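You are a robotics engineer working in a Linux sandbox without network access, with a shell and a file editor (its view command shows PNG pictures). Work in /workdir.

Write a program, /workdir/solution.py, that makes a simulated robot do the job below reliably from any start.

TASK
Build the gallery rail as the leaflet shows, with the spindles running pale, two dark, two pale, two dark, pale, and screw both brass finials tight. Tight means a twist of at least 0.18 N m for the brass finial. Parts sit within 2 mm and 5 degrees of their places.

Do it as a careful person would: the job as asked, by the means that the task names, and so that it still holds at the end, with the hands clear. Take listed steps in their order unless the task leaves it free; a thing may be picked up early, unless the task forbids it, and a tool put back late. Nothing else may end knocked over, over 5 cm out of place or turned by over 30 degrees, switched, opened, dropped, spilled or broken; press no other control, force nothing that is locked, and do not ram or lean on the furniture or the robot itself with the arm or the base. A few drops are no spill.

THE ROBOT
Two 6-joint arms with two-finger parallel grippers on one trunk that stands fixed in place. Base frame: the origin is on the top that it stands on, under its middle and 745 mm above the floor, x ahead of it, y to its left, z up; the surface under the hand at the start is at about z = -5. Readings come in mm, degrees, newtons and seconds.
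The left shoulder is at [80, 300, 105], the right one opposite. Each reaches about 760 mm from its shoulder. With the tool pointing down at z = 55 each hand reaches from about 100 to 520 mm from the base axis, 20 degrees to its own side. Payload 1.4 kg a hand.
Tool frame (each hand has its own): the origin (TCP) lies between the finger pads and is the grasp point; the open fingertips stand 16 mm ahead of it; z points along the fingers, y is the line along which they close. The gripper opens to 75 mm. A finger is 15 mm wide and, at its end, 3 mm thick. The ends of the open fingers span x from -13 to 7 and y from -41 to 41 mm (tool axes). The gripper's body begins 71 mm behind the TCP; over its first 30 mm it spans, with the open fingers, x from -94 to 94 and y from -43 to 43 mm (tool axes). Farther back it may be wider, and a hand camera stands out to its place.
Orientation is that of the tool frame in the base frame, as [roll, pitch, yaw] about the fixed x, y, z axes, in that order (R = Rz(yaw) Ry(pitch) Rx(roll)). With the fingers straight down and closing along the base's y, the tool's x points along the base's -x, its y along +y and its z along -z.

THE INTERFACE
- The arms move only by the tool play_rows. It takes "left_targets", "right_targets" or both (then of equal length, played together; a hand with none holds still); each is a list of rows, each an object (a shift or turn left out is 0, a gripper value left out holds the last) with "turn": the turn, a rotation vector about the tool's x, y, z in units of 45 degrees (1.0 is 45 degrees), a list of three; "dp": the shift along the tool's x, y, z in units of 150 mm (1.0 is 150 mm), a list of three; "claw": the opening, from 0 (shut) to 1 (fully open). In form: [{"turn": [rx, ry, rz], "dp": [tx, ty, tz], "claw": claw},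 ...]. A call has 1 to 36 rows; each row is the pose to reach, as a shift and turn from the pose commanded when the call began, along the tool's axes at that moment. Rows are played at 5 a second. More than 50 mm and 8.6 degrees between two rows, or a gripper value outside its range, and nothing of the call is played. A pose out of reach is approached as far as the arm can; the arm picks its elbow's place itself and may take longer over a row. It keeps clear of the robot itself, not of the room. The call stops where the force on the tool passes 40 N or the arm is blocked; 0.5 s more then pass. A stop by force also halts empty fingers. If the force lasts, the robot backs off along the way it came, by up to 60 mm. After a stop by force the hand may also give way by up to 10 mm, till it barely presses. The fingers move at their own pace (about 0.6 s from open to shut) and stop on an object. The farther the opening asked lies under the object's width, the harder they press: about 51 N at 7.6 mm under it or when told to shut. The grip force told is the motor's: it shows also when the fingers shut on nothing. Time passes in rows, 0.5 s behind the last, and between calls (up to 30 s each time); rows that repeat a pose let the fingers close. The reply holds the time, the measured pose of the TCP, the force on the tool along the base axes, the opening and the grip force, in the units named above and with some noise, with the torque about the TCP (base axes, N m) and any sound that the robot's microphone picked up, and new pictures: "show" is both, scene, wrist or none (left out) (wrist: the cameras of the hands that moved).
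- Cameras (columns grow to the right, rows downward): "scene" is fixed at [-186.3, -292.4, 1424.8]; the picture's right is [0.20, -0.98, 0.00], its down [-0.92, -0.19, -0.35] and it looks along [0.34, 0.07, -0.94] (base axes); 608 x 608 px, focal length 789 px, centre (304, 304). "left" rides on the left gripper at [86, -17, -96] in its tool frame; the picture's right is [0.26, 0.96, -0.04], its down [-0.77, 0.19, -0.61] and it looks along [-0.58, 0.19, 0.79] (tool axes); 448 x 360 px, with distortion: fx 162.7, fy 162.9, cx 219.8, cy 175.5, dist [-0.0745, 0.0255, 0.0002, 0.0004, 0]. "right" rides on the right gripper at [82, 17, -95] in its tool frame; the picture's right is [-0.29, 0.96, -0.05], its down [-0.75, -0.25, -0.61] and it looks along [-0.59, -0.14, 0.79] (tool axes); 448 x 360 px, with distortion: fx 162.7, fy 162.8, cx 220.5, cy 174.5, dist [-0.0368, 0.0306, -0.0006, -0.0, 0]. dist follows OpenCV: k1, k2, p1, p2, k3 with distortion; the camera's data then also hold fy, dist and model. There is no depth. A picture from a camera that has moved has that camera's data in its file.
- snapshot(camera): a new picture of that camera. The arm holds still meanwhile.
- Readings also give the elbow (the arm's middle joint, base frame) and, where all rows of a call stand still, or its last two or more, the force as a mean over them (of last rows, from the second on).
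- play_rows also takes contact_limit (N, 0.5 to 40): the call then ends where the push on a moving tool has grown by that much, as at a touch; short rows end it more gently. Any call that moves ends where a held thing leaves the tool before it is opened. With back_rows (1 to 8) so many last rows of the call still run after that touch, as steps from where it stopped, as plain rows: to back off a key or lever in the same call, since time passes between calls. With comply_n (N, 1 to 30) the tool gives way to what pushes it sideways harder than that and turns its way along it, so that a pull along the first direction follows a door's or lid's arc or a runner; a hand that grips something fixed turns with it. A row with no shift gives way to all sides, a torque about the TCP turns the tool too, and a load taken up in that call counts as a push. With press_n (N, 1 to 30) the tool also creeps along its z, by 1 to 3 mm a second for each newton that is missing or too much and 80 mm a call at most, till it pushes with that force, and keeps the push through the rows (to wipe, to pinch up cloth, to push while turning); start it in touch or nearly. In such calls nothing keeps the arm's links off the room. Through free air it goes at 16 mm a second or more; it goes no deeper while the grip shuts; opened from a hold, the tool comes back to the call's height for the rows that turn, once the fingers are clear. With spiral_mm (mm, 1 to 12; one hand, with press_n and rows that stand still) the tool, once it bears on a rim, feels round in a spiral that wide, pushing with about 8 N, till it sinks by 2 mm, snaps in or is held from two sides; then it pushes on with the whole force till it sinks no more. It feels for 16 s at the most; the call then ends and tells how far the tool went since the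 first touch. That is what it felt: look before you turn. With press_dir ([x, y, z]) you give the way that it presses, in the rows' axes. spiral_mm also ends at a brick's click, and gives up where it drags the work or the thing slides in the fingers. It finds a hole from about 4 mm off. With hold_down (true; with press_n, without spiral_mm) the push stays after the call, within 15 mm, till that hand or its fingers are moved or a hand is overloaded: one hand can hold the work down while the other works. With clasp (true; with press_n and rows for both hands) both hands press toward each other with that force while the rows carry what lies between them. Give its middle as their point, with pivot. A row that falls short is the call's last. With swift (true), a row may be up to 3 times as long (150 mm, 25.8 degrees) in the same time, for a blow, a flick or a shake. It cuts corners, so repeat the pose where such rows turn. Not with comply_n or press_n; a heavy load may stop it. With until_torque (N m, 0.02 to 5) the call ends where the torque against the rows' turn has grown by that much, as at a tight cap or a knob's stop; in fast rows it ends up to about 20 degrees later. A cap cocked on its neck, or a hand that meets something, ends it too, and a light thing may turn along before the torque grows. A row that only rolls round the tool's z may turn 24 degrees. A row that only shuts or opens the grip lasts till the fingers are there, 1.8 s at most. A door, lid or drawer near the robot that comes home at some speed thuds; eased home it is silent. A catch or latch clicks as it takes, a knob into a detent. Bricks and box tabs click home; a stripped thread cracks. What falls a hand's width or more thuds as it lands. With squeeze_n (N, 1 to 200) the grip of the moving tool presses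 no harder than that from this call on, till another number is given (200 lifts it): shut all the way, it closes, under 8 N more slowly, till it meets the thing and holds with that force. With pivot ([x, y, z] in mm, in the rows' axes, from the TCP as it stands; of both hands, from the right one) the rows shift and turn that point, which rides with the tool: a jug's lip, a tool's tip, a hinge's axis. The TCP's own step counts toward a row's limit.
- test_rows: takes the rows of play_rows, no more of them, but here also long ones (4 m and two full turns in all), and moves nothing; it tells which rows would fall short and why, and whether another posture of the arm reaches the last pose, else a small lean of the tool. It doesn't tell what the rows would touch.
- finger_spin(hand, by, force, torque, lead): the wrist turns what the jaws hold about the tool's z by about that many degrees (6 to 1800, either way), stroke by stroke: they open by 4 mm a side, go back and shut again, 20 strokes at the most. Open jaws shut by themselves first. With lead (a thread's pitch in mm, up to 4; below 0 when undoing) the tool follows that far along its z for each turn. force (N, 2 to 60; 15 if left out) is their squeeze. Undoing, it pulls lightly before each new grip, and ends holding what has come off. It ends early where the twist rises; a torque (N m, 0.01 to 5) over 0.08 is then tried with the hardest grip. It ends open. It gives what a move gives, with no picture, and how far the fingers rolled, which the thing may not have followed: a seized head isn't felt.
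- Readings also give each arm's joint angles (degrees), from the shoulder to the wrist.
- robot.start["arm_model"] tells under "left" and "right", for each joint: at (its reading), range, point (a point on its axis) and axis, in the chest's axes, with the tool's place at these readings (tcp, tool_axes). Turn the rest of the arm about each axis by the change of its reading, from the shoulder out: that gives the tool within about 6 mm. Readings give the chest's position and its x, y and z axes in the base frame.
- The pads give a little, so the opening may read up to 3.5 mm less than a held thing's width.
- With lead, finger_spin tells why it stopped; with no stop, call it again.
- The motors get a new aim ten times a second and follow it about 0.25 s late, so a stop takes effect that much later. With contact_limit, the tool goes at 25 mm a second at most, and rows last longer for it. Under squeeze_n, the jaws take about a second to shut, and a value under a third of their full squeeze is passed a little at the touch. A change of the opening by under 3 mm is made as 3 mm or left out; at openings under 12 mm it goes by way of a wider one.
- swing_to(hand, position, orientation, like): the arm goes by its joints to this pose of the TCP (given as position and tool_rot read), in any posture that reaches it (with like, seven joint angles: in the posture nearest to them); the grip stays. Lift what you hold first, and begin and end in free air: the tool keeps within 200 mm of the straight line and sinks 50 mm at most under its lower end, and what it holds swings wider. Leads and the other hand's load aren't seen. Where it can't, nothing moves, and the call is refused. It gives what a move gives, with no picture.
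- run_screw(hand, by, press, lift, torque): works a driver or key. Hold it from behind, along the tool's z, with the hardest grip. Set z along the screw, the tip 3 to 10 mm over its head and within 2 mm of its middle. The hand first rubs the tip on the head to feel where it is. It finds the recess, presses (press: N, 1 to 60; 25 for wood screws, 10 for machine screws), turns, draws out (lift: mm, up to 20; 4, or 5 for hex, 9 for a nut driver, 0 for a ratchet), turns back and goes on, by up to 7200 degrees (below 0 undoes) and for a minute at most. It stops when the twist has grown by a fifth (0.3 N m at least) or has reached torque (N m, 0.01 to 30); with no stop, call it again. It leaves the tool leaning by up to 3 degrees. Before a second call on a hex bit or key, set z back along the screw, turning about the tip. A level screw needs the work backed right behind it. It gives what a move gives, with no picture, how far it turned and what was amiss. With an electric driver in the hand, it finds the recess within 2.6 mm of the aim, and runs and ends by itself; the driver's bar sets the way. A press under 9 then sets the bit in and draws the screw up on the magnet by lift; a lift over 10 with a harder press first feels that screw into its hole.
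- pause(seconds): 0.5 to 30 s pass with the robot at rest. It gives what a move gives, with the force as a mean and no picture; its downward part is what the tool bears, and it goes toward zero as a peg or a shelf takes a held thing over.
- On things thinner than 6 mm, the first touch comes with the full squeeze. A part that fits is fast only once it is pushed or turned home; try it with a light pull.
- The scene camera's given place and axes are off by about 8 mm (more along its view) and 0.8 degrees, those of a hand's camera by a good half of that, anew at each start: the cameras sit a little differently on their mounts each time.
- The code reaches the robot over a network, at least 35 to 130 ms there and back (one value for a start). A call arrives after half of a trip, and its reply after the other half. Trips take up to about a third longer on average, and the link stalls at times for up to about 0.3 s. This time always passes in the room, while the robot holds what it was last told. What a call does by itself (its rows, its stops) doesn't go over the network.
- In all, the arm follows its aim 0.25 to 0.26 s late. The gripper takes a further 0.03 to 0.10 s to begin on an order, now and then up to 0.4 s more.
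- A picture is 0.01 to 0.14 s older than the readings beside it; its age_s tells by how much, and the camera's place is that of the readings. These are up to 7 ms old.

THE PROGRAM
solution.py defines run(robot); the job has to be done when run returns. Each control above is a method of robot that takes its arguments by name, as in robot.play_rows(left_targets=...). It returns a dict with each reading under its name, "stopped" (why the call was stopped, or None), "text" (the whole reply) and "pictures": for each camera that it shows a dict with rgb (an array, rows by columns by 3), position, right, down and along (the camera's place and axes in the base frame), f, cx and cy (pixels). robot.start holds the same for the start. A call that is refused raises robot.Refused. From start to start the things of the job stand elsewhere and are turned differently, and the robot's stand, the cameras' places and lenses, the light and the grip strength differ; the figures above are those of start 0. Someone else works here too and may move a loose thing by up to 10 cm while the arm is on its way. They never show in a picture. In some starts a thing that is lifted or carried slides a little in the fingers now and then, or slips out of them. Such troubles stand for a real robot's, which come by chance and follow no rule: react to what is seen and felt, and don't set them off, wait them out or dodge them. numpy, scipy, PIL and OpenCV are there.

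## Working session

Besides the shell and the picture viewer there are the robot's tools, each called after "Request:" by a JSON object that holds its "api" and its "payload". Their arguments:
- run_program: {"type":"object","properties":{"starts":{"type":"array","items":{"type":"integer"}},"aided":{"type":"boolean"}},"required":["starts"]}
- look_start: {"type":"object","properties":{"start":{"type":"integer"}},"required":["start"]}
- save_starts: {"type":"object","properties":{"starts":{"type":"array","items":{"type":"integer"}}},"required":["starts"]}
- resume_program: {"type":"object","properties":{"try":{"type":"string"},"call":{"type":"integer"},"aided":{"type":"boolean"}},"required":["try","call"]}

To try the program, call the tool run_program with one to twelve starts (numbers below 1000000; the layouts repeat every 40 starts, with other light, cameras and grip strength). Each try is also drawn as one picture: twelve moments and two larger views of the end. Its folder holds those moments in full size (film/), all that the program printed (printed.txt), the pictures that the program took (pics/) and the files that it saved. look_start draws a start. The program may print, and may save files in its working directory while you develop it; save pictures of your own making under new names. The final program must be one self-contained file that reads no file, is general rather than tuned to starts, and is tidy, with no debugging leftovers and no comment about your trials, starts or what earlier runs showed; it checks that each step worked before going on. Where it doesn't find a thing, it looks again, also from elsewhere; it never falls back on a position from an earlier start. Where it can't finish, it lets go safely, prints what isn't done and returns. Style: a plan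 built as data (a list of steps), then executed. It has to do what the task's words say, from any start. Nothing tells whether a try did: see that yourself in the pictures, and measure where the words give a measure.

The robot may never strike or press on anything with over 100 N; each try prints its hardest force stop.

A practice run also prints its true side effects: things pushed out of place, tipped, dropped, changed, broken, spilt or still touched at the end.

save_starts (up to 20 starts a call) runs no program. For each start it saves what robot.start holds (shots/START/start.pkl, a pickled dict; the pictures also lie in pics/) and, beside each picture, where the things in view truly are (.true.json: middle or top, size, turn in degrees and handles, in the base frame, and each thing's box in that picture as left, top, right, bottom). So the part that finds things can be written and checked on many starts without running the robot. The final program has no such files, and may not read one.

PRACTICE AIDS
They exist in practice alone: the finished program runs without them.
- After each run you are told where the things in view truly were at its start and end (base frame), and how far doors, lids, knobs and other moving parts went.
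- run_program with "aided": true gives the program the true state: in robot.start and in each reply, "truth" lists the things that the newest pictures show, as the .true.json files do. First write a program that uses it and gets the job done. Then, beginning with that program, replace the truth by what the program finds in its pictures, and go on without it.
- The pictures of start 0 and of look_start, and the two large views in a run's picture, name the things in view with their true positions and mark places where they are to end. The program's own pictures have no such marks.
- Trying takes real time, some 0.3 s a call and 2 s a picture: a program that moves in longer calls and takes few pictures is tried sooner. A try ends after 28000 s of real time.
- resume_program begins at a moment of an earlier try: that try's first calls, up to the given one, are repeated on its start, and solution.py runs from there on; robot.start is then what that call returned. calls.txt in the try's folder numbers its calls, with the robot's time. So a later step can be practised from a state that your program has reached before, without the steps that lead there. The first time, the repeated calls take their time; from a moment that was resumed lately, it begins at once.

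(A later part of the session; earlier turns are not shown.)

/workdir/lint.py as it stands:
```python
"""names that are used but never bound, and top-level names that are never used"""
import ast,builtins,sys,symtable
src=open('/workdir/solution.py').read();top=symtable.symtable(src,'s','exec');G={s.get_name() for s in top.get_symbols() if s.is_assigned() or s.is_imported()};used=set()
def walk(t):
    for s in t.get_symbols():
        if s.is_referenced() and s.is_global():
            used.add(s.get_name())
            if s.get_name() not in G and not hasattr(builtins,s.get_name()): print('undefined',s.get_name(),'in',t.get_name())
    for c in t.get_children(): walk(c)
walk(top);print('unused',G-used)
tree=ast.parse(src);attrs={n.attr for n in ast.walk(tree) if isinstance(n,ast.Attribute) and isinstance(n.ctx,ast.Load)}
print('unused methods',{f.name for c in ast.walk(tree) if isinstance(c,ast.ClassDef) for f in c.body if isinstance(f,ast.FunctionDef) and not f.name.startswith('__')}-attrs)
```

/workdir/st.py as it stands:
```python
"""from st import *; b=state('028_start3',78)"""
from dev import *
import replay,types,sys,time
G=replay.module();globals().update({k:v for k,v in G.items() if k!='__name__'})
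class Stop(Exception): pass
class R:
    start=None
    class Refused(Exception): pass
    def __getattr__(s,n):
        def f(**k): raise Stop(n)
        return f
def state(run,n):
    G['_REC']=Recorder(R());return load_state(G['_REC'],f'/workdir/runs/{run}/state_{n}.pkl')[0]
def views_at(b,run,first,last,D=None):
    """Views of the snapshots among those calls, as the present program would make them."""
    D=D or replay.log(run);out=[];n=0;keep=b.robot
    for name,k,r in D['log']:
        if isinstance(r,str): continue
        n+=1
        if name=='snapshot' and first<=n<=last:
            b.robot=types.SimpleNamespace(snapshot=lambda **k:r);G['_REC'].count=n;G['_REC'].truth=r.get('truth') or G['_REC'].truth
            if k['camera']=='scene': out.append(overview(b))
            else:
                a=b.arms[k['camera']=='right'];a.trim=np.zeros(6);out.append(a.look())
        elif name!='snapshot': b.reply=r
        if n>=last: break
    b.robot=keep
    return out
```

```bash
cd /workdir && cat src/n_recovery.py src/o_plan.py; cat shim.py build.py
```

```text
# ----------------------------------------------------------------------------- putting things right

def dropped(bench, shape, frames):
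    """The poses in which the shape, lowered from above these, first meets the table or a large flat thing."""
    points = place(frames, shape.creases[0][::len(shape.creases[0]) // 80])
    ground = np.full(points.shape[:-1], TABLE)
    for thing in bench.all_of(BOARD, CLAMPS, RAIL, SPINDLE_BLOCK, POST_BLOCK):
        for part in thing.boxes() if thing.middle()[2] < PARTS_TOP / 2 else []:
            ground = np.maximum(ground, PARTS_TOP - part.entry(points * (1, 1, 0) + PARTS_TOP * UP, -UP))
    return shift((ground - points[..., 2]).max(-1)[..., None] * UP) @ frames


def stray_pose(bench, views, shape, centre, reach):
    """How well the views show the shape near a point, on whatever it rests and however it leans, and in which pose."""
    colours = [view.colour_map(shape.colour, bench.things) for view in views]
    edges = [view.edge_map(bench.things) for view in views]
    coarse, fine = ([cv2.GaussianBlur(image, (0, 0), blur) * np.hypot(blur, 1) for image in edges] for blur in (3, 1.2))
    level, *others = (AS_IS, turn(X, 90)) if shape is RAIL else (turn(Y, 90), AS_IS, turn(X, 180))
    found, swing = [], 1200 / shape.size.max()
    for stance, lean in [(level, 1), (level, 1), (level, 0)] + [(stance, 0) for stance in others]:
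        def frames(samples):
            tilts = turn(Y, samples[..., 4]) @ turn(X, samples[..., 5])
            return dropped(bench, shape, flat(samples[..., :4]) @ tilts @ stance @ shift(-shape.middle))

        def score(samples, images, colour_weight):
            poses = frames(samples)
            return np.mean([view.likeness(image, shape, poses)
                            + colour_weight * view.look_up(colour, view.project(place(poses, shape.inside[:16]))).mean(-1)
                            for view, image, colour in zip(views, images, colours)], 0)

        spread, spots = np.array([5, 5, 0, swing, lean * swing / 2, lean * 10]), scattered(centre, reach, 60 * reach)
        samples = np.column_stack([spots, RANDOM.normal(size=(len(spots), 2)) * spread[4:] * (2.5, 1.5)])
        sample, _ = climb(lambda each: score(each, coarse, 0.25), samples, spread, rounds=6, kept=50)
        samples = sample + RANDOM.normal(size=(1000, 6)) * spread * 0.7
        samples[:, :3] += RANDOM.normal(size=(1000, 1)) * flat(sample[:4])[:3, 0] * shape.size.max() / 12
        samples[::2, 3] += 180
        sample, merit = climb(lambda each: score(each, fine, 0.1), samples, spread / 2)
        found.append((merit - 0.06 * lean, frames(sample)))
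    return max(found, key=lambda each: each[0])


def propped(shape, tilt):
    """A stance with the thing's axis tilted and its lowest corner on the table."""
    corners = place(turn(Y, tilt), np.vstack(shape.pieces))
    return shift((-corners[:, 0].mean(), 0, -corners[:, 2].min())) @ turn(Y, tilt)


def set_down(arm):
    """Puts what the hand holds on a free part of the table, as near to a stance of its own as the grip allows."""
    thing = arm.held
    thing.frame = arm.load_frame()
    arm.relax()
    arm.line(shift(site_of(thing).rise * UP) @ arm.tool(), 0.25, partly=True)
    for stance in thing.shape.stances + [propped(thing.shape, tilt) for tilt in (70, 50, 25)]:
        sites = table_sites(arm.bench, thing, [stance], 40)
        costs = [access(arm, thing, site, inverse(arm.grip)[None]).min() for site in sites]
        if np.isfinite(costs).any():
            with suppress(Trouble):
                put(arm, sites[np.argmin(costs)])
        if not arm.held:
            return
    raise Trouble(f"there is no place to put the {thing.shape.name} down")


def block_sites(bench):
    return [Site(block.frame @ shift(hole), (SPINDLE_TENON,)) for block in bench.all_of(SPINDLE_BLOCK) for hole in BLOCK_HOLES]


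def refind(bench, views, thing):
    """Where a thing that is not among the known ones lies: around its last place, else anywhere."""
    found = find(bench, views, [thing.shape], thing.middle())
    found = found or find(bench, views + sweep(bench) + [overview(bench)], [thing.shape])
    if not found:
        raise Trouble(f"the {thing.shape.name} is nowhere to be seen")
    return found.frame


def follow_block(bench, views):
    """Finds the spindle block again, and with it the spindles that stand in it."""
    block, = bench.all_of(SPINDLE_BLOCK)
    riders = [block] + [each for each in (occupant(bench, SPINDLE, site) for site in block_sites(bench)) if each]
    with bench.imagined(without=riders):
        frames = refind(bench, views, block) @ SPINDLE_BLOCK.twins
    move = frames[norm(difference(block.frame, frames)[:, :3]).argmin()] @ inverse(block.frame)
    for thing in riders:
        thing.frame = move @ thing.frame


def hunt(bench, thing):
    """Looks for a thing that may not be where it is thought to be."""
    def niches(sites):
        return [site for site in sites if norm((origin(site.frame) - origin(thing.frame))[:2]) < 15]

    before, views = thing.middle(), []
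    in_block = thing.shape is SPINDLE and niches(block_sites(bench))
    if not in_block and not niches(SEATS[thing.shape]):
        thing.frame = shift((min(before[2], TABLE + 40) - before[2]) * UP) @ thing.frame
    for _ in range(2):
        views.append(close_view(bench, [thing], views))
    if in_block:
        follow_block(bench, list(views))
    places = niches(SEATS[thing.shape] + block_sites(bench) * (thing.shape is SPINDLE))
    if not any(sight_seated(bench, views, thing, site.frame) for site in places):
        with bench.imagined(without=[thing]):
            thing.frame = refind(bench, views, thing)
    thing.doubtful, thing.false_alarms = False, (thing.false_alarms + 1) * (norm(thing.middle() - before) < 6)
    trace("hunted", thing.shape.name, thing.middle() - before, true_place(bench, thing.shape, thing.frame))  # dev


def recover(bench):
    """Empties the hands and looks for everything whose place is in doubt."""
    for arm in bench.arms:
        if arm.held:
            set_down(arm)
    for thing in [thing for thing in bench.things if thing.doubtful]:
        hunt(bench, thing)

# ----------------------------------------------------------------------------- the plan

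PATTERN = ("pale", "dark", "dark", "pale", "pale", "dark", "dark", "pale")
ATTEMPTS = 7


def lay_finials_ready(bench):
    """Moves finials out from where the finished rail would bar the way to them."""
    for finial in bench.all_of(FINIAL):
        free_up(bench, finial)
        now = options(bench, finial, site_of(finial))
        with bench.imagined(added=[Thing(GALLERY, AS_IS)]):
            if options(bench, finial, site_of(finial)).min() <= now.min() + 3:
                continue
            arm, grip, site = route(bench, finial, now, SEATS[FINIAL][0], direct=False)
        carry(arm, finial, grip, site)


def fit_part(bench, shape, seat, label=""):
    """Sees to it that a part of this kind sits in the seat."""
    part = occupant(bench, shape, seat)
    if part and part.label != label:
        bring(bench, part, next(site for site in block_sites(bench) if not occupant(bench, shape, site)))
    elif part:
        if height(shape, part.frame, seat.frame) > 1:
            bring(bench, part, seat)
        return
    fitted = [occupant(bench, shape, each) for each in SEATS[shape]]
    spare = [thing for thing in bench.all_of(shape) if thing.label == label
             and (thing not in fitted or shape is SPINDLE and PATTERN[fitted.index(thing)] != label)]
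    there = options(bench, spare[0], seat)
    others = [options(bench, spare[0], each) for each, thing in zip(SEATS[shape], fitted) if each is not seat and not thing
              and shape is not SPINDLE]

    def cost(thing):
        here = options(bench, thing, site_of(thing)) + thing.wear
        ways = [min((here + goal).min(), here.min() + goal.min() + REGRIP, 99) for goal in [there] + others]
        return ways[0] - 0.9 * sum(ways[1:])

    bring(bench, min(spare, key=cost), seat)


def check_row(bench, steps):
    """Looks at posts and spindles together, and does over what is not as it should be."""
    for step in steps:
        step.action(bench, *step.arguments)
    views = tell_colours(bench)
    for thing in bench.all_of(SPINDLE):
        seat = thing.frame
        thing.doubtful = not (sight_seated(bench, views, thing, seat) and thing.frame is seat)
    recover(bench)
    for step in steps:
        step.action(bench, *step.arguments)


def clear_hands(bench):
    for arm in sorted(bench.arms, key=lambda arm: arm.watched is None):
        arm.park()


@dataclass
class Step:
    text: str
    action: Callable
    arguments: tuple = ()


def make_plan():
    ends = ("left", "right")
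    row = [Step(f"set the {end} post on its rod", fit_part, (POST, seat)) for end, seat in zip(ends, SEATS[POST])]
    row += [Step(f"stand a {colour} spindle in hole {number + 1}", fit_part, (SPINDLE, SEATS[SPINDLE][number], colour))
            for number, colour in enumerate(PATTERN)]
    return [Step("find the board", survey_board),
            Step("find the parts", survey_parts),
            Step("tell the pale spindles from the dark ones", tell_colours),
            Step("lay the finials within reach", lay_finials_ready),
            *row,
            Step("check the row", check_row, (row,)),
            Step("lay the top rail on", fit_part, (RAIL, SEATS[RAIL][0])),
            *(Step(f"put the {end} finial on its rod", fit_part, (FINIAL, seat)) for end, seat in zip(ends, SEATS[FINIAL])),
            *(Step(f"screw the {end} finial tight", tighten, (seat,)) for end, seat in zip(ends, SEATS[FINIAL])),
            Step("take the hands clear", clear_hands)]


def succeeds(bench, step):
    for _ in range(ATTEMPTS):
        try:
            recover(bench)
            step.action(bench, *step.arguments)
            save_state(bench, step.text)  # dev
            return True
        except Trouble as trouble:
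            print(f"Trying to {step.text}: {trouble}.")
            save_state(bench, f"TROUBLE {trouble}")  # dev
    return False


def give_up(bench):
    """Lets go of everything as gently as it can."""
    for arm in bench.arms:
        with suppress(Trouble):
            if arm.held:
                set_down(arm)
        with suppress(Trouble):
            if arm.held:
                arm.sink(origin(arm.tool())[2] - TABLE, 9)
                back_off(arm, arm.opening + FINGER_PLAY)
    with suppress(Trouble):
        clear_hands(bench)


def execute(bench, plan):
    for number, step in enumerate(plan):
        bench.step = step.text  # dev
        if not succeeds(bench, step):
            give_up(bench)
            print("Not done: " + "; ".join(step.text for step in plan[number:]) + ".")
            return
    print("The gallery rail is built and both finials are tight.")


def run(robot):
    execute(Bench(robot), make_plan())

# ---- development harness (not part of the final program)
import re, types, pickle, time, traceback, os
np.set_printoptions(suppress=True, linewidth=220, precision=2)
_T0 = time.time(); _REC = _START = None; VIEWS = []
def trace(*a):
    f = lambda x: round(float(x), 2) if isinstance(x, (float, np.floating)) else [f(y) for y in x] if isinstance(x, (list, tuple)) else x
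    line = f"[{_REC.count if _REC else 0} {_REC.clock if _REC else 0:.0f}s] " + " ".join(str(f(x)) for x in a)
    if os.environ.get('REPLAY'): print(line, flush=True)
    else: open('trace.txt', 'a').write(line + "\n")
def seen(view):
    if os.environ.get('KEEP'): VIEWS.append(view)
class Recorder:
    def __init__(s, robot):
        s.robot, s.start, s.Refused, s.log, s.count, s.clock, s.truth = robot, robot.start, robot.Refused, [], 0, 0, {}
    def __getattr__(s, name):
        def call(**kw):
            try: r = getattr(s.robot, name)(**kw)
            except s.Refused as e:
                s.log.append((name, kw, str(e))); raise
            s.log.append((name, kw, r)); s.count += 1; s.clock = r.get('clock', s.clock)
            if r.get('truth') is not None and r.get('pictures'): s.truth = r['truth']
            return r
        return call
def truth_of(bench, name):
    out = []
    for t in _REC.truth or []:
        if name in t['name'] and ('block' in name or 'block' not in t['name']):
            out.append((place(bench.base(), [t['centre']])[0], t['tilt'], t['yaw']))
    return out
def report(reply, arm):
    for l in reply['text'].splitlines():
        if not re.match(r'(left|right)_|clock|chest|truth|taken', l) and not any(w in l for w in ('joints allow', 'as was asked', 'torque grew', 'stops so far')): trace('REPLY', l[:200])
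def true_place(bench, shape, frame):
    m = origin(frame @ shift(shape.middle))
    t = min(truth_of(bench, {'rail': 'top rail'}.get(shape.name, shape.name)), key=lambda t: norm(t[0] - m), default=None)
    return 'T?' if t is None else f'T{np.round(t[0] - m, 1)}{t[1]}'
SHAPES = {k: v for k, v in list(globals().items()) if isinstance(v, Shape)}
def save_state(bench, tag, extra=None):
    nm = {id(v): k for k, v in SHAPES.items()}; c = bench.calibration
    th = lambda t: (nm[id(t.shape)], {k: v for k, v in t.__dict__.items() if k != 'shape'})
    st = dict(things=[th(t) for t in bench.things], arms=[(a.trim, a.held and th(a.held), a.grip, a.command, a.first_grip) for a in bench.arms], extra=extra,
              cal={k: v for k, v in c.__dict__.items() if k != 'sightings'}, sightings=[tuple(x.__dict__.values()) for x in c.sightings],
              reply={k: v for k, v in bench.reply.items() if k != 'pictures'}, count=_REC.count, random=RANDOM.bit_generator.state,
              start=_START or _REC.start, scene=bench.scene and (bench.scene.picture, bench.scene.frame, bench.scene.blind),
              other={k: v for k, v in bench.__dict__.items() if k not in ('scene', 'robot', 'reply', 'arms', 'calibration', 'things', 'views')})
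    if not os.environ.get('REPLAY'): pickle.dump(st, open(f'state_{_REC.count}.pkl', 'wb'))
    trace('STATE', tag, __import__('resource').getrusage(0).ru_maxrss // 1024)
def load_state(robot, path):
    st = pickle.load(open(path, 'rb')); b = Bench.__new__(Bench); b.robot, b.reply = types.SimpleNamespace(start=st['start']), st['start']; b.__dict__.update(st['other']); b.views = []
    def th(t):
        x = Thing(SHAPES[t[0]], None); x.__dict__.update(t[1]); return x
    b.arms = [Arm(b, n) for n in SIDES]; b.things = [th(t) for t in st['things']]; b.robot, b.reply = robot, st['reply']
    global _START
    _START = st['start']; b.scene = View(*st['scene'][:2]); b.scene.blind = st['scene'][2]
    for a, (trim, held, grip, cmd, fg) in zip(b.arms, st['arms']): a.trim, a.held, a.grip, a.command, a.first_grip = trim, held and th(held), grip, cmd, fg
    b.calibration = Calibration(None); b.calibration.__dict__.update(st['cal']); b.calibration.sightings = [Sighting(*x) for x in st['sightings']]
    RANDOM.bit_generator.state = st['random']; _REC.count = st['count']
    return b, st['extra']
FITS = []; _fit = fit; _View = View.__init__
def _view_init(s, picture, *a, **k): _View(s, picture, *a, **k); s.picture = picture; s.call = _REC.count if _REC else 0
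View.__init__ = _view_init
def fit(views, shape, guess, prior, others, reaches=(4, 3, 2, 2), stance=AS_IS, start=np.zeros(6)):
    r = _fit(views, shape, guess, prior, others, reaches, stance, start); nm = {id(v): k for k, v in SHAPES.items()}
    if _REC and not os.environ.get('REPLAY') and reaches != (4, 3, 3, 2):
        FITS.append(dict(call=_REC.count, views=[(v.picture, v.frame, np.packbits(v.blind), v.call, v.slack) for v in views], shape=nm.get(id(shape)), guess=guess, prior=prior,
                         others=[(nm.get(id(t.shape)), t.frame) for t in others], reaches=reaches, stance=stance, frame=r.frame, matched=r.matched, share=r.share))
    return r
_run = run
def run(robot):
    global _REC
    _REC = Recorder(robot)
    try: _run(_REC)
    except Exception as e: trace(traceback.format_exc()); print('CRASH', repr(e)[:200])
    finally:
        trace('real', round(time.time() - _T0), 'cpu', round(time.process_time()), 'MB', __import__('resource').getrusage(0).ru_maxrss // 1024)
        if not os.environ.get('REPLAY'): pickle.dump(dict(start=robot.start, log=_REC.log, fits=FITS), open('log.pkl', 'wb'))
"""build.py final | build.py [experiment.py]"""
import sys,glob,re
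parts=[open(f).read() for f in sorted(glob.glob('/workdir/src/[a-z]_*.py'))]
text='\n\n\n'.join(p.strip('\n') for p in parts)+'\n'
if sys.argv[1:]==['final']:
    text=''.join(l for l in text.splitlines(True) if not l.rstrip().endswith('# dev'))
else:
    for f in sys.argv[1:]: text+='\n\n'+open(f).read()
    text+=open('/workdir/shim.py').read()
compile(text,'solution.py','exec')
open('/workdir/solution.py','w').write(text);print(len(text.splitlines()),'lines')
```

```bash
cd /workdir && python build.py && python lint.py; cat sm; cat tr; cat drops.py; cat t19.py; cat exp/drops.py; ls exp; df -h . | tail -1
```

```text
2476 lines
unused {'load_state', 'stray_pose', 'leaning_cost'}
unused methods set()
#!/bin/bash
# sm RUN: summary of each try
for d in /workdir/runs/$1_*; do echo "== $(basename $d) calls $(wc -l < $d/calls.txt) pecks $(grep -c PECK $d/trace.txt) routes $(grep -c route $d/trace.txt): $(tail -1 $d/printed.txt | cut -c1-70)"
grep -E "TROUBLE|heard|Error|passed its limit" $d/trace.txt | sed -E 's/^\[([0-9]+) [0-9]+s\]/\1/; s/STATE TROUBLE//' | cut -c1-90 | head -${2:-12}; done
#!/bin/bash
# tr run first last [grep pattern] [width]
awk -v a=$2 -v b=$3 '{n=substr($1,2)+0} n>=a && n<=b' /workdir/runs/$1/trace.txt | grep -E "${4:-.}" | grep -vE "${NOT:-t board|   \?}" | sed -E 's/ +/ /g; s/\[ /[/g; s/ \]/]/g; s/([0-9]\.[0-9])[0-9]( |\])/\1\2/3g; s/^\[([0-9]+) [0-9]+s\]/\1/' | cut -c1-${5:-150}
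"""cases(): (name, bench without the thing, thing, views, truth)"""
from st import *
import glob,re,os
def make():
    out=[]
    for d in sorted(glob.glob('runs/035_*'))+['runs/033_start31','runs/034_start37']:
        run=d[5:];D=replay.log(run);T=open(d+'/trace.txt').read();L=[x for x in D['log'] if not isinstance(x[2],str)]
        for n,name in re.findall(r'\[(\d+) \d+s\] STATE (?:DROP|TROUBLE the) (\w+) (?:\d|slipped)',T):
            n=int(n);snaps=[i+1 for i in range(n,len(L)) if L[i][0]=='snapshot'][:5 if '035' in run else 4 if '034' in run else 2]
            out.append((run,n,L[n:snaps[-1]]))
    pickle.dump(out,open('drops.pkl','wb'))
def cases(which=None):
    G['trace']=lambda *a:0
    for k,(run,n,L) in enumerate(pickle.load(open('drops.pkl','rb'))):
        if which and k not in which: continue
        b=state(run,n);t=[t for t in b.things if t.doubtful][-1];b.things.remove(t)
        V=views_at(b,run,1,len(L),dict(log=L));name={'rail':'top rail'}.get(t.shape.name,t.shape.name)
        off=None;c=None
        for nm,kw,r in L:
            for e in (r.get('truth') or []) if nm=='snapshot' else []:
                p=place(b.base(),[e['centre']])[0]
                if e['name']=='spindle block': off=p-b.all_of(SPINDLE_BLOCK)[0].middle()
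                if name in e['name'] and 'block' not in e['name'] and all(norm(p-o.middle())>22 for o in b.all_of(t.shape)): c=(p,e['tilt'],e['yaw']-b.calibration.values[3])
        if off is None: off=OFF.get(run,np.zeros(3))
        OFF[run]=off
        yield k,f'{run[9:]}:{n}',b,t,V,c and (c[0]-off,)+c[1:]
OFF={}
if __name__=='__main__':
    make();ims=[];lab=[]
    for k,name,b,t,V,c in cases():
        print(k,name,t.shape.name,c and (c[0].round(),c[1],round(c[2])))
        if c and c[0][2]>TABLE+17: ims.append(overlay(V[-1],[],1.7,(c[0],62)));lab.append(k)
    sheet(ims,7,labels=lab)
from drops import *
ims=[];lab=[]
for k,name,b,t,V,c in cases(list(map(int,sys.argv[1:]))):
    if not c: continue
    t0=time.time();s,F=stray_pose(b,V[-3:],t.shape,c[0]+RANDOM.normal(size=3)*10,40);m=place(F,[t.shape.middle])[0];t1=time.time()-t0
    s2,F2=stray_pose(b,V[:2],t.shape,t.middle(),180);m2=place(F2,[t.shape.middle])[0]
    with b.imagined(added=[Thing(t.shape,F)]): s3,_=stray_pose(b,V[-3:],t.shape,c[0]-np.sign(c[0][0])*X*(100 if t.shape is not RAIL else 0)-Y*(t.shape is RAIL)*90,40)
    print(k,t.shape.name,f'{s:.2f}',(m-c[0]).round(),round(angle_between(F[:3,2],UP)),c[1],f'| wide {s2:.2f} {norm(m2-c[0]):.0f} | false {s3:.2f} {t1:.0f}s {time.time()-t0:.0f}s',flush=True)
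    ims.append(overlay(V[-1],[(t.shape,F)],1.3,(c[0],62)));lab.append(k)
sheet(ims,9,labels=lab)
def scatter_parts(bench):
    rng = np.random.default_rng(int(abs(bench.calibration.values[0]) * 100))
    chosen = [bench.all_of(POST)[0], bench.all_of(FINIAL)[0], bench.all_of(SPINDLE)[0], bench.all_of(POST)[1], bench.all_of(SPINDLE)[5]]
    chosen.insert(rng.choice([0, 5]), bench.all_of(RAIL)[0])
    for thing in chosen:
        try:
            here = options(bench, thing, site_of(thing))
            if not here.min() < 12: continue
            i, k = np.unravel_index(here.argmin(), here.shape); arm = bench.arms[i]
            take(arm, thing, HANDLING[thing.shape].holds[k], False)
            start = arm.load_frame()
            for _ in range(200):
                F = turn(UP, rng.normal() * (8 if thing.shape is RAIL else 60)) @ pose(start[:3, :3])
                F = shift(rng.uniform([-30, 30, 30], [30, 100, 90]) if thing.shape is RAIL else rng.uniform([-190, 10, 15], [190, 110, 70])) @ F
                posture = arm.posture(F @ inverse(arm.grip))
                if in_range(posture, 2) and arm.room(load=arm.load()).clearance(arm.true(posture[None]))[0] > 6: break
            arm.travel(posture)
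            thing.frame, arm.held = arm.load_frame(), None
            before = [t[0] for t in truth_of(bench, {'rail': 'top rail'}.get(thing.shape.name, thing.shape.name))]
            arm.fingers(60)
            bench.things.append(thing); thing.doubtful = True
            save_state(bench, 'DROP ' + thing.shape.name)
            thing.frame = shift((10 - thing.middle()[2]) * UP) @ thing.frame
            views = []
            for n in range(5):
                views.append(close_view(bench, [thing], views))
                known = [t.middle() for t in bench.but(thing) if t.shape is thing.shape]
                cands = [t for t in truth_of(bench, {'rail': 'top rail'}.get(thing.shape.name, thing.shape.name)) if all(norm(t[0] - k) > 22 for k in known)]
                if cands:
                    c = min(cands, key=lambda t: norm(t[0] - thing.middle()))
                    trace('TRUE', thing.shape.name, c)
                    F = pose((bench.base() @ turn(UP, c[2]))[:3, :3]) if thing.shape is RAIL else pose(thing.frame[:3, :3])
                    if n: thing.frame = shift(c[0]) @ F @ shift(-thing.shape.middle)
            thing.doubtful = False
        except Trouble as e:
            trace('TROUBLE', e)
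            for arm in bench.arms:
                if arm.held: set_down(arm)
            thing.doubtful = False
def make_plan():
    return [Step("find the board", survey_board), Step("find the parts", survey_parts), Step("scatter", scatter_parts)]
base.py
cap.py
drops.py
e1.py
e2.py
e3.py
lib.py
s1.py
x1.py
x2.py
x3.py
x4.py
x5.py
x6.py
x7.py
x8.py
x9.py
y1.py
/dev/vda        252G  8.5G   73G  11% /
```

Request:
{"api": "run_program", "payload": {"starts": [2,5,8,11,29,3], "aided": true}}

```text
start 2: the program ran to its end; ended at 1152 s after 600 calls; force stops 0; side effects: none; picture: runs/036_start2/film.png
truly, at the start (base frame, mm): ash spindle middle [148.0, -4.0, 42.0], turned 6.0 degrees; walnut spindle middle [211.0, -25.0, 42.0], turned -51.0 degrees; walnut spindle middle [249.0, -3.0, 42.0], turned -93.0 degrees; ash spindle middle [135.0, -70.0, 42.0], turned -101.0 degrees; ash spindle middle [186.0, 18.0, 42.0], turned -17.0 degrees; walnut spindle middle [110.0, -27.0, 42.0], turned -21.0 degrees; walnut spindle middle [173.0, -47.0, 42.0], turned 15.0 degrees; ash spindle middle [224.0, 40.0, 42.0], turned -121.0 degrees; gallery post middle [361.0, -380.0, 30.0], turned -122.0 degrees; gallery post middle [413.0, -548.0, 30.0], turned 166.0 degrees; top rail middle [458.0, -97.0, 0.0], turned -42.0 degrees; brass finial middle [696.0, -602.0, 5.0], turned 174.0 degrees; brass finial middle [494.0, -411.0, 5.0], turned -43.0 degrees; post block middle [676.0, -402.0, 4.0], turned -107.0 degrees; gallery rail leaflet middle [580.0, -19.0, 124.0], turned -46.0 degrees; spindle block middle [179.0, -15.0, 4.0], turned -60.0 degrees
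truly, at the end (base frame, mm): ash spindle middle [415.0, -261.0, 46.0], turned -60.0 degrees; walnut spindle middle [361.0, -202.0, 46.0], turned -116.0 degrees; walnut spindle middle [334.0, -173.0, 46.0], turned -170.0 degrees; ash spindle middle [497.0, -348.0, 46.0], turned 171.0 degrees; ash spindle middle [388.0, -231.0, 46.0], turned -97.0 degrees; walnut spindle middle [443.0, -290.0, 46.0], turned -102.0 degrees; walnut spindle middle [470.0, -319.0, 46.0], turned -79.0 degrees; ash spindle middle [306.0, -144.0, 46.0], turned 128.0 degrees; gallery post middle [279.0, -114.0, 41.0], turned -48.0 degrees; gallery post middle [525.0, -378.0, 41.0], turned 133.0 degrees; top rail middle [402.0, -246.0, 88.0], turned -47.0 degrees; brass finial middle [279.0, -115.0, 113.0], turned -82.0 degrees; brass finial middle [525.0, -378.0, 113.0], turned -99.0 degrees
The gallery rail is built and both finials are tight.

start 5: the program ran to its end; ended at 970 s after 669 calls; force stops 0; side effects: none; picture: runs/036_start5/film.png
truly, at the start (base frame, mm): ash spindle middle [399.0, 130.0, 50.0], turned -107.0 degrees; walnut spindle middle [340.0, 99.0, 50.0], turned -115.0 degrees; walnut spindle middle [423.0, 68.0, 50.0], turned -143.0 degrees; ash spindle middle [440.0, 115.0, 50.0], turned 132.0 degrees; ash spindle middle [358.0, 146.0, 50.0], turned -124.0 degrees; walnut spindle middle [381.0, 83.0, 50.0], turned -85.0 degrees; walnut spindle middle [299.0, 114.0, 50.0], turned 26.0 degrees; ash spindle middle [317.0, 161.0, 50.0], turned 118.0 degrees; gallery post middle [90.0, -469.0, 38.0], turned -150.0 degrees; top rail middle [440.0, -186.0, 8.0], turned -98.0 degrees; brass finial middle [147.0, -612.0, 13.0], turned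 -128.0 degrees; brass finial middle [201.0, -350.0, 13.0], turned -170.0 degrees; spindle block middle [370.0, 115.0, 12.0], turned -111.0 degrees; gallery rail leaflet middle [595.0, -203.0, 132.0], turned -91.0 degrees; post block middle [249.0, -639.0, 12.0], turned -126.0 degrees
truly, at the end (base frame, mm): ash spindle middle [242.0, -394.0, 54.0], turned 93.0 degrees; walnut spindle middle [271.0, -196.0, 54.0], turned -85.0 degrees; walnut spindle middle [248.0, -354.0, 54.0], turned -136.0 degrees; ash spindle middle [260.0, -275.0, 54.0], turned 155.0 degrees; walnut spindle middle [254.0, -315.0, 54.0], turned -170.0 degrees; ash spindle middle [266.0, -236.0, 54.0], turned 132.0 degrees; gallery post middle [237.0, -433.0, 49.0], turned -7.0 degrees; gallery post middle [289.0, -78.0, 49.0], turned 172.0 degrees; top rail middle [297.0, -238.0, 36.0], turned -97.0 degrees; brass finial middle [147.0, -612.0, 13.0], turned -128.0 degrees; post block middle [249.0, -639.0, 12.0], turned -126.0 degrees; spice drawer middle [264.0, 912.0, 21.0], turned -98.0 degrees
Trying to lay the top rail on: the rail does not show where it was put.
Trying to lay the top rail on: the rail is nowhere to be seen.
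Trying to lay the top rail on: the rail is nowhere to be seen.
Trying to lay the top rail on: the rail is nowhere to be seen.
Trying to lay the top rail on: the rail is nowhere to be seen.
Trying to lay the top rail on: the rail is nowhere to be seen.
Trying to lay the top rail on: the rail is nowhere to be seen.
Not done: lay the top rail on; put the left finial on its rod; put the right finial on its rod; screw the left finial tight; screw the right finial tight; take the hands clear.

start 8: the program ran to its end; ended at 1457 s after 944 calls; force stops 0; side effects: none; picture: runs/036_start8/film.png
truly, at the start (base frame, mm): ash spindle middle [421.0, 545.0, 41.0], turned -157.0 degrees; walnut spindle middle [326.0, 508.0, 41.0], turned -81.0 degrees; walnut spindle middle [283.0, 514.0, 41.0], turned -90.0 degrees; ash spindle middle [370.0, 502.0, 41.0], turned 133.0 degrees; ash spindle middle [333.0, 557.0, 41.0], turned -5.0 degrees; walnut spindle middle [290.0, 564.0, 41.0], turned 32.0 degrees; walnut spindle middle [377.0, 551.0, 41.0], turned 128.0 degrees; ash spindle middle [413.0, 495.0, 41.0], turned 3.0 degrees; gallery post middle [262.0, 118.0, 29.0], turned -65.0 degrees; gallery post middle [124.0, -2.0, 29.0], turned -33.0 degrees; top rail middle [494.0, 156.0, -2.0], turned -102.0 degrees; brass finial middle [454.0, -81.0, 3.0], turned 157.0 degrees; brass finial middle [505.0, -118.0, 3.0], turned -98.0 degrees; post block middle [350.0, -160.0, 20.0], turned -151.0 degrees; spindle block middle [352.0, 529.0, 2.0], turned -98.0 degrees
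truly, at the end (base frame, mm): ash spindle middle [392.0, 318.0, 45.0], turned 158.0 degrees; walnut spindle middle [377.0, 239.0, 45.0], turned -147.0 degrees; walnut spindle middle [355.0, 121.0, 45.0], turned -180.0 degrees; ash spindle middle [362.0, 160.0, 45.0], turned 55.0 degrees; ash spindle middle [340.0, 42.0, 45.0], turned -51.0 degrees; walnut spindle middle [347.0, 82.0, 45.0], turned -77.0 degrees; walnut spindle middle [384.0, 278.0, 45.0], turned 83.0 degrees; ash spindle middle [369.0, 200.0, 45.0], turned -77.0 degrees; gallery post middle [399.0, 357.0, 40.0], turned -10.0 degrees; gallery post middle [333.0, 3.0, 40.0], turned -100.0 degrees; top rail middle [366.0, 179.0, 86.0], turned -101.0 degrees; brass finial middle [332.0, 3.0, 111.0], turned -175.0 degrees; brass finial middle [399.0, 357.0, 111.0], turned 147.0 degrees; spindle block middle [351.0, 529.0, 2.0], turned -98.0 degrees
Trying to put the left finial on its rod: the finial does not find its way in.
The gallery rail is built and both finials are tight.

start 11: the program ran to its end; ended at 1148 s after 661 calls; force stops 0; side effects: none; picture: runs/036_start11/film.png
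truly, at the start (base frame, mm): ash spindle middle [367.0, 311.0, 49.0], turned 96.0 degrees; walnut spindle middle [330.0, 335.0, 49.0], turned -148.0 degrees; walnut spindle middle [284.0, 425.0, 49.0], turned 42.0 degrees; ash spindle middle [320.0, 401.0, 49.0], turned 101.0 degrees; ash spindle middle [357.0, 377.0, 49.0], turned 23.0 degrees; walnut spindle middle [293.0, 359.0, 49.0], turned -81.0 degrees; walnut spindle middle [394.0, 353.0, 49.0], turned 100.0 degrees; ash spindle middle [256.0, 383.0, 49.0], turned 174.0 degrees; gallery post middle [296.0, -84.0, 38.0], turned -88.0 degrees; gallery post middle [359.0, -245.0, 38.0], turned -139.0 degrees; top rail middle [444.0, 56.0, 7.0], turned -82.0 degrees; brass finial middle [593.0, -135.0, 12.0], turned 156.0 degrees; spindle block middle [325.0, 368.0, 11.0], turned -123.0 degrees; post block middle [500.0, -310.0, 11.0], turned -117.0 degrees; gallery rail leaflet middle [597.0, 117.0, 132.0], turned -82.0 degrees
truly, at the end (base frame, mm): ash spindle middle [305.0, 138.0, 53.0], turned 16.0 degrees; walnut spindle middle [319.0, 59.0, 53.0], turned 148.0 degrees; walnut spindle middle [341.0, -59.0, 53.0], turned -80.0 degrees; ash spindle middle [333.0, -20.0, 53.0], turned 6.0 degrees; ash spindle middle [326.0, 20.0, 53.0], turned -69.0 degrees; walnut spindle middle [348.0, -98.0, 53.0], turned 160.0 degrees; walnut spindle middle [312.0, 98.0, 53.0], turned 56.0 degrees; ash spindle middle [355.0, -138.0, 53.0], turned 16.0 degrees; gallery post middle [297.0, 178.0, 49.0], turned 10.0 degrees; gallery post middle [362.0, -177.0, 49.0], turned -80.0 degrees; top rail middle [330.0, 0.0, 95.0], turned -80.0 degrees; brass finial middle [362.0, -177.0, 120.0], turned 173.0 degrees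; brass finial middle [298.0, 177.0, 120.0], turned -86.0 degrees; spindle block middle [325.0, 367.0, 11.0], turned -123.0 degrees
The gallery rail is built and both finials are tight.

start 29: the program ran to its end; ended at 1355 s after 787 calls; force stops 0; side effects: none; picture: runs/036_start29/film.png
truly, at the start (base frame, mm): ash spindle middle [476.0, 264.0, 49.0], turned -128.0 degrees; walnut spindle middle [391.0, 288.0, 49.0], turned 84.0 degrees; walnut spindle middle [349.0, 300.0, 49.0], turned -61.0 degrees; ash spindle middle [405.0, 336.0, 49.0], turned -167.0 degrees; ash spindle middle [490.0, 312.0, 49.0], turned -159.0 degrees; walnut spindle middle [447.0, 324.0, 49.0], turned 9.0 degrees; walnut spindle middle [434.0, 276.0, 49.0], turned -53.0 degrees; ash spindle middle [363.0, 348.0, 49.0], turned -65.0 degrees; gallery post middle [289.0, -290.0, 37.0], turned 51.0 degrees; gallery post middle [207.0, -447.0, 37.0], turned 167.0 degrees; top rail middle [443.0, -75.0, 7.0], turned -102.0 degrees; brass finial middle [194.0, -310.0, 12.0], turned 8.0 degrees; brass finial middle [191.0, -233.0, 12.0], turned -26.0 degrees; spindle block middle [419.0, 306.0, 11.0], turned -106.0 degrees; post block middle [386.0, -428.0, 11.0], turned -97.0 degrees; gallery rail leaflet middle [602.0, -2.0, 131.0], turned -98.0 degrees
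truly, at the end (base frame, mm): ash spindle middle [330.0, 0.0, 53.0], turned 167.0 degrees; walnut spindle middle [319.0, -80.0, 53.0], turned 30.0 degrees; walnut spindle middle [314.0, -119.0, 53.0], turned -139.0 degrees; ash spindle middle [325.0, -40.0, 53.0], turned 137.0 degrees; ash spindle middle [348.0, 119.0, 53.0], turned 104.0 degrees; walnut spindle middle [342.0, 79.0, 53.0], turned -79.0 degrees; walnut spindle middle [336.0, 40.0, 53.0], turned -108.0 degrees; ash spindle middle [308.0, -159.0, 53.0], turned -160.0 degrees; gallery post middle [353.0, 158.0, 48.0], turned 81.0 degrees; gallery post middle [302.0, -198.0, 48.0], turned -99.0 degrees; top rail middle [328.0, -20.0, 95.0], turned -98.0 degrees; brass finial middle [302.0, -198.0, 120.0], turned 155.0 degrees; brass finial middle [353.0, 158.0, 120.0], turned -129.0 degrees; post block middle [386.0, -428.0, 11.0], turned -97.0 degrees; spindle block middle [419.0, 306.0, 11.0], turned -106.0 degrees
Trying to lay the top rail on: the rail does not show where it was put.
Trying to put the left finial on its rod: the hand met something on its way to the finial.
Trying to put the left finial on its rod: the hand met something on its way to the finial.
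Trying to put the left finial on its rod: the hand met something on its way to the finial.
Trying to put the left finial on its rod: the hand met something on its way to the finial.
The gallery rail is built and both finials are tight.

start 3: the program ran to its end; ended at 1097 s after 631 calls; force stops 0; side effects: none; picture: runs/036_start3/film.png
truly, at the start (base frame, mm): ash spindle middle [277.0, 22.0, 49.0], turned 2.0 degrees; walnut spindle middle [245.0, -8.0, 49.0], turned 44.0 degrees; walnut spindle middle [179.0, 0.0, 49.0], turned 133.0 degrees; ash spindle middle [213.0, -37.0, 49.0], turned -65.0 degrees; ash spindle middle [180.0, -67.0, 49.0], turned -25.0 degrees; walnut spindle middle [244.0, 59.0, 49.0], turned -134.0 degrees; walnut spindle middle [211.0, 29.0, 49.0], turned 25.0 degrees; ash spindle middle [146.0, -30.0, 49.0], turned 137.0 degrees; gallery post middle [583.0, -653.0, 37.0], turned -81.0 degrees; gallery post middle [469.0, -619.0, 37.0], turned 15.0 degrees; top rail middle [546.0, -179.0, 7.0], turned -55.0 degrees; brass finial middle [330.0, -303.0, 12.0], turned -89.0 degrees; brass finial middle [334.0, -536.0, 12.0], turned 144.0 degrees; gallery rail leaflet middle [687.0, -112.0, 131.0], turned -52.0 degrees; spindle block middle [212.0, -4.0, 11.0], turned -47.0 degrees; post block middle [725.0, -465.0, 29.0], turned -108.0 degrees
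truly, at the end (base frame, mm): ash spindle middle [311.0, -146.0, 53.0], turned -15.0 degrees; walnut spindle middle [336.0, -177.0, 53.0], turned 8.0 degrees; walnut spindle middle [459.0, -335.0, 53.0], turned 57.0 degrees; ash spindle middle [385.0, -241.0, 53.0], turned -118.0 degrees; ash spindle middle [409.0, -272.0, 53.0], turned -127.0 degrees; walnut spindle middle [360.0, -209.0, 53.0], turned 128.0 degrees; walnut spindle middle [434.0, -304.0, 53.0], turned -67.0 degrees; ash spindle middle [483.0, -367.0, 53.0], turned 10.0 degrees; gallery post middle [507.0, -398.0, 48.0], turned -52.0 degrees; gallery post middle [286.0, -114.0, 48.0], turned 128.0 degrees; top rail middle [397.0, -256.0, 95.0], turned -52.0 degrees; brass finial middle [508.0, -398.0, 120.0], turned -106.0 degrees; brass finial middle [286.0, -114.0, 120.0], turned -170.0 degrees
The gallery rail is built and both finials are tight.
```

```bash
cd /workdir; ./sm 036; for d in runs/036_*; do tail -1 $d/trace.txt; done; grep -n "check the row" runs/036_start5/trace.txt
```

```text
== 036_start11 calls 661 pecks 18 routes 15: The gallery rail is built and both finials are tight.
== 036_start2 calls 600 pecks 13 routes 14: The gallery rail is built and both finials are tight.
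== 036_start29 calls 787 pecks 16 routes 20: The gallery rail is built and both finials are tight.
476  the rail does not show where it was put 430
517  the hand met something on its way to the finial 474
532  the hand met something on its way to the finial 474
547  the hand met something on its way to the finial 474
562  the hand met something on its way to the finial 474
== 036_start3 calls 631 pecks 13 routes 15: The gallery rail is built and both finials are tight.
== 036_start5 calls 669 pecks 13 routes 11: Not done: lay the top rail on; put the left finial on its rod; put the
469  the rail does not show where it was put 431
505  the rail is nowhere to be seen 431
528  the rail is nowhere to be seen 431
563  the rail is nowhere to be seen 432
598  the rail is nowhere to be seen 443
633  the rail is nowhere to be seen 453
668  the rail is nowhere to be seen 463
== 036_start8 calls 944 pecks 30 routes 16: The gallery rail is built and both finials are tight.
607  the finial does not find its way in 406
[661 1148s] real 1319 cpu 123 MB 433
[600 1152s] real 1307 cpu 118 MB 404
[787 1355s] real 1478 cpu 184 MB 474
[631 1097s] real 1270 cpu 111 MB 404
[669 970s] real 1066 cpu 155 MB 463
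[944 1457s] real 1659 cpu 149 MB 512
573:[425 608s] STATE check the row 308
```

```bash
cd /workdir && ./tr 036_start5 425 475 . 190; echo; grep -n "check the row" runs/036_start29/trace.txt
```

```text
425 paleness [0.46 -0.62 -0.5 0.5 0.6 -0.5 -0.4 0.5]
425 seated? spindle 44 0.85 0.69 -1.6 0.0 T[-0.2 5.9 -2.5]0
425 seated? spindle 49 1.0 1.0 -0.51 0.0 T[0.3 5.3 -2.5]0
425 seated? spindle 53 0.84 0.86 0.2 0.0 T[-0.3 4.4 -2.5]0
425 seated? spindle 55 0.9 0.92 -2.0 0.0 T[0. 4.8 -2.5]0
425 seated? spindle 57 0.85 0.86 -2.6 0.0 T[-0.5 3.9 -2.5]0
425 seated? spindle 65 1.0 1.0 -0.15 0.0 T[-0.1 3.3 -2.5]0
425 seated? spindle 73 0.97 0.96 0.0 0.0 T[-0.6 2.5 -2.5]0
425 seated? spindle 71 0.91 0.91 -0.3 0.0 T[-0.2 1.8 -2.5]0
425 STATE check the row 308
425 route rail 4.0 right 2 direct
427 sight rail 110 1.0 [0.03 -0.22 -0.1 0.0 0.7 -0.0]
429 sight rail 210 1.0 [0.03 0.06 -0.0 0.0 -0.2 -0.5]
432 gripped 25.5 [0.04 -0.08 0.1 -0.3 0.0 0.9] T[0.6 5. -1.5]0
436 watch 822 [-40.17 -193.74 52.2] [257.7 -12.6 109.0]
438 steadied left 0.94 post 46 0.84 [0.7 -0.0 0.2]
438 steadied left 0.94 rod 15 0.83 [0.7 -0.0 0.2]
438 afresh 129 0.74 -> 137 0.81 [-4.5 0.0 -0.1 23.0 -1.1 2.0]
438 in hand [1, 1] 137 0.81 [0. 0. 0. 0. 0. 0.] T[-25.1 3.9 -0.]0
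441 steadied left 0.94 post 47 0.85 [0.6 -0.0 0.1]
441 steadied left 0.94 rod 14 0.88 [0.6 -0.0 0.1]
441 in hand [1, 1] 147 0.84 [-1.01 0.1 0.1 -1.3 -0.5 0.6] T[-23.3 4.5 1.]4
441 aim [-1.39 -3. -0.53 -1.3 -2.3 0.6] [-1.7 0.1 -0.1]
444 steadied left 0.94 post 45 0.82 [0.6 -0.1 0.1]
444 steadied left 0.94 rod 14 0.88 [0.6 -0.1 0.1]
444 in hand [1, 1] 152 0.86 [-1.33 0.1 0.2 -2.7 -0.8 1.1] T[-21.7 3.5 0.8]5
444 aim [-1.2 -0.94 -1.46 -1.1 0.5 -0.1] [-0.7 0.2 -0.2]
447 steadied left 0.94 post 49 0.89 [0.5 -0.0 0.2]
447 steadied left 0.94 rod 14 0.88 [0.5 -0.0 0.2]
447 in hand [1, 1] 152 0.87 [-0.86 0.1 0.1 -0.6 -0.3 1.4] T[-24.5 4.3 1.8]6
447 aim [1.59 -1.24 -0.5 1.6 -0.6 1.1] [0.2 0.2 -0.1]
450 steadied left 0.96 post 48 0.87 [0.6 -0.0 0.2]
450 steadied left 0.96 rod 14 0.88 [0.6 -0.0 0.2]
450 in hand [1, 1] 154 0.88 [-0.96 0.2 0.1 1.1 -0.4 1.2] T[-26.5 3.3 2.]6
450 aim [2.73 -1.28 -0.7 2.7 -0.7 0.7] [0.1 0.2 -0.0]
453 steadied left 0.93 post 48 0.87 [0.6 -0.1 0.0]
453 steadied left 0.93 rod 14 1.0 [0.63 -0.1 0.0]
453 in hand [1, 1] 156 0.89 [-1.34 0.2 0.2 0.4 -0.8 0.9] T[-24.9 3.1 1.4]6
453 aim [-0.78 -1.41 -0.8 -0.7 -0.9 0.1] [-0.4 0.1 -0.0]
456 steadied left 0.94 post 49 0.89 [0.6 -0.0 0.1]
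456 steadied left 0.94 rod 14 1.0 [0.67 -0.0 0.1]
456 in hand [1, 1] 155 0.89 [-1.63 0.1 0.2 1.9 -0.9 0.9] T[-27.7 2.9 1.5]6
456 aim [1.73 0.52 0.1 1.7 1.3 -1.1] [-0.4 -0.2 -0.1]
459 steadied left 0.96 post 49 0.89 [0.6 -0.0 0.2]
459 steadied left 0.96 rod 4 1.0 [0.62 -0.0 0.2]
459 afresh 117 0.63 -> 169 0.92 [-9.2 -1.4 0.3 -26.4 -3.0 2.5]
459 in hand [1, 1] 169 0.92 [0. 0. 0. 0. 0. 0.] T[1.5 2.3 2.6]7
459 PECK 0 -8.16 [1.2, 0.0, 1.3]
462 steadied left 0.94 post 48 0.87 [0.6 -0.0 0.1]
462 steadied left 0.94 rod 6 1.0 [0.63 -0.0 0.1]
462 in hand [1, 1] 168 0.93 [-1.68 -0.6 0.1 0.1 -0.8 0.7] T[1.8 1.8 3.4]7
462 PRESS 12 18.49 [0.4, 1.5, 0.8]
465 steadied left 0.94 post 49 0.89 [0.6 -0.0 0.3]
465 steadied left 0.94 rod 7 1.0 [0.65 -0.0 0.3]
465 in hand [1, 1] 170 0.94 [-2.08 -0.5 0.1 0.6 -1.0 0.8] T[1.9 2.1 3.8]8
465 PRESS 12 18.07 [-0.3, -0.1, -0.5]
469 steadied left 0.89 post 46 0.84 [0.7 -0.0 0.4]
469 steadied left 0.89 rod 6 1.0 [0.76 -0.0 0.4]
469 seated? rail 28 0.12 0.48 -24.2 18.0 T[-22.1 35.7 -61.9]0
469 STATE TROUBLE the rail does not show where it was put 431
474 candidate rail 0.23 [263.23 -223.8 2.0]

506:[380 561s] STATE check the row 327
```

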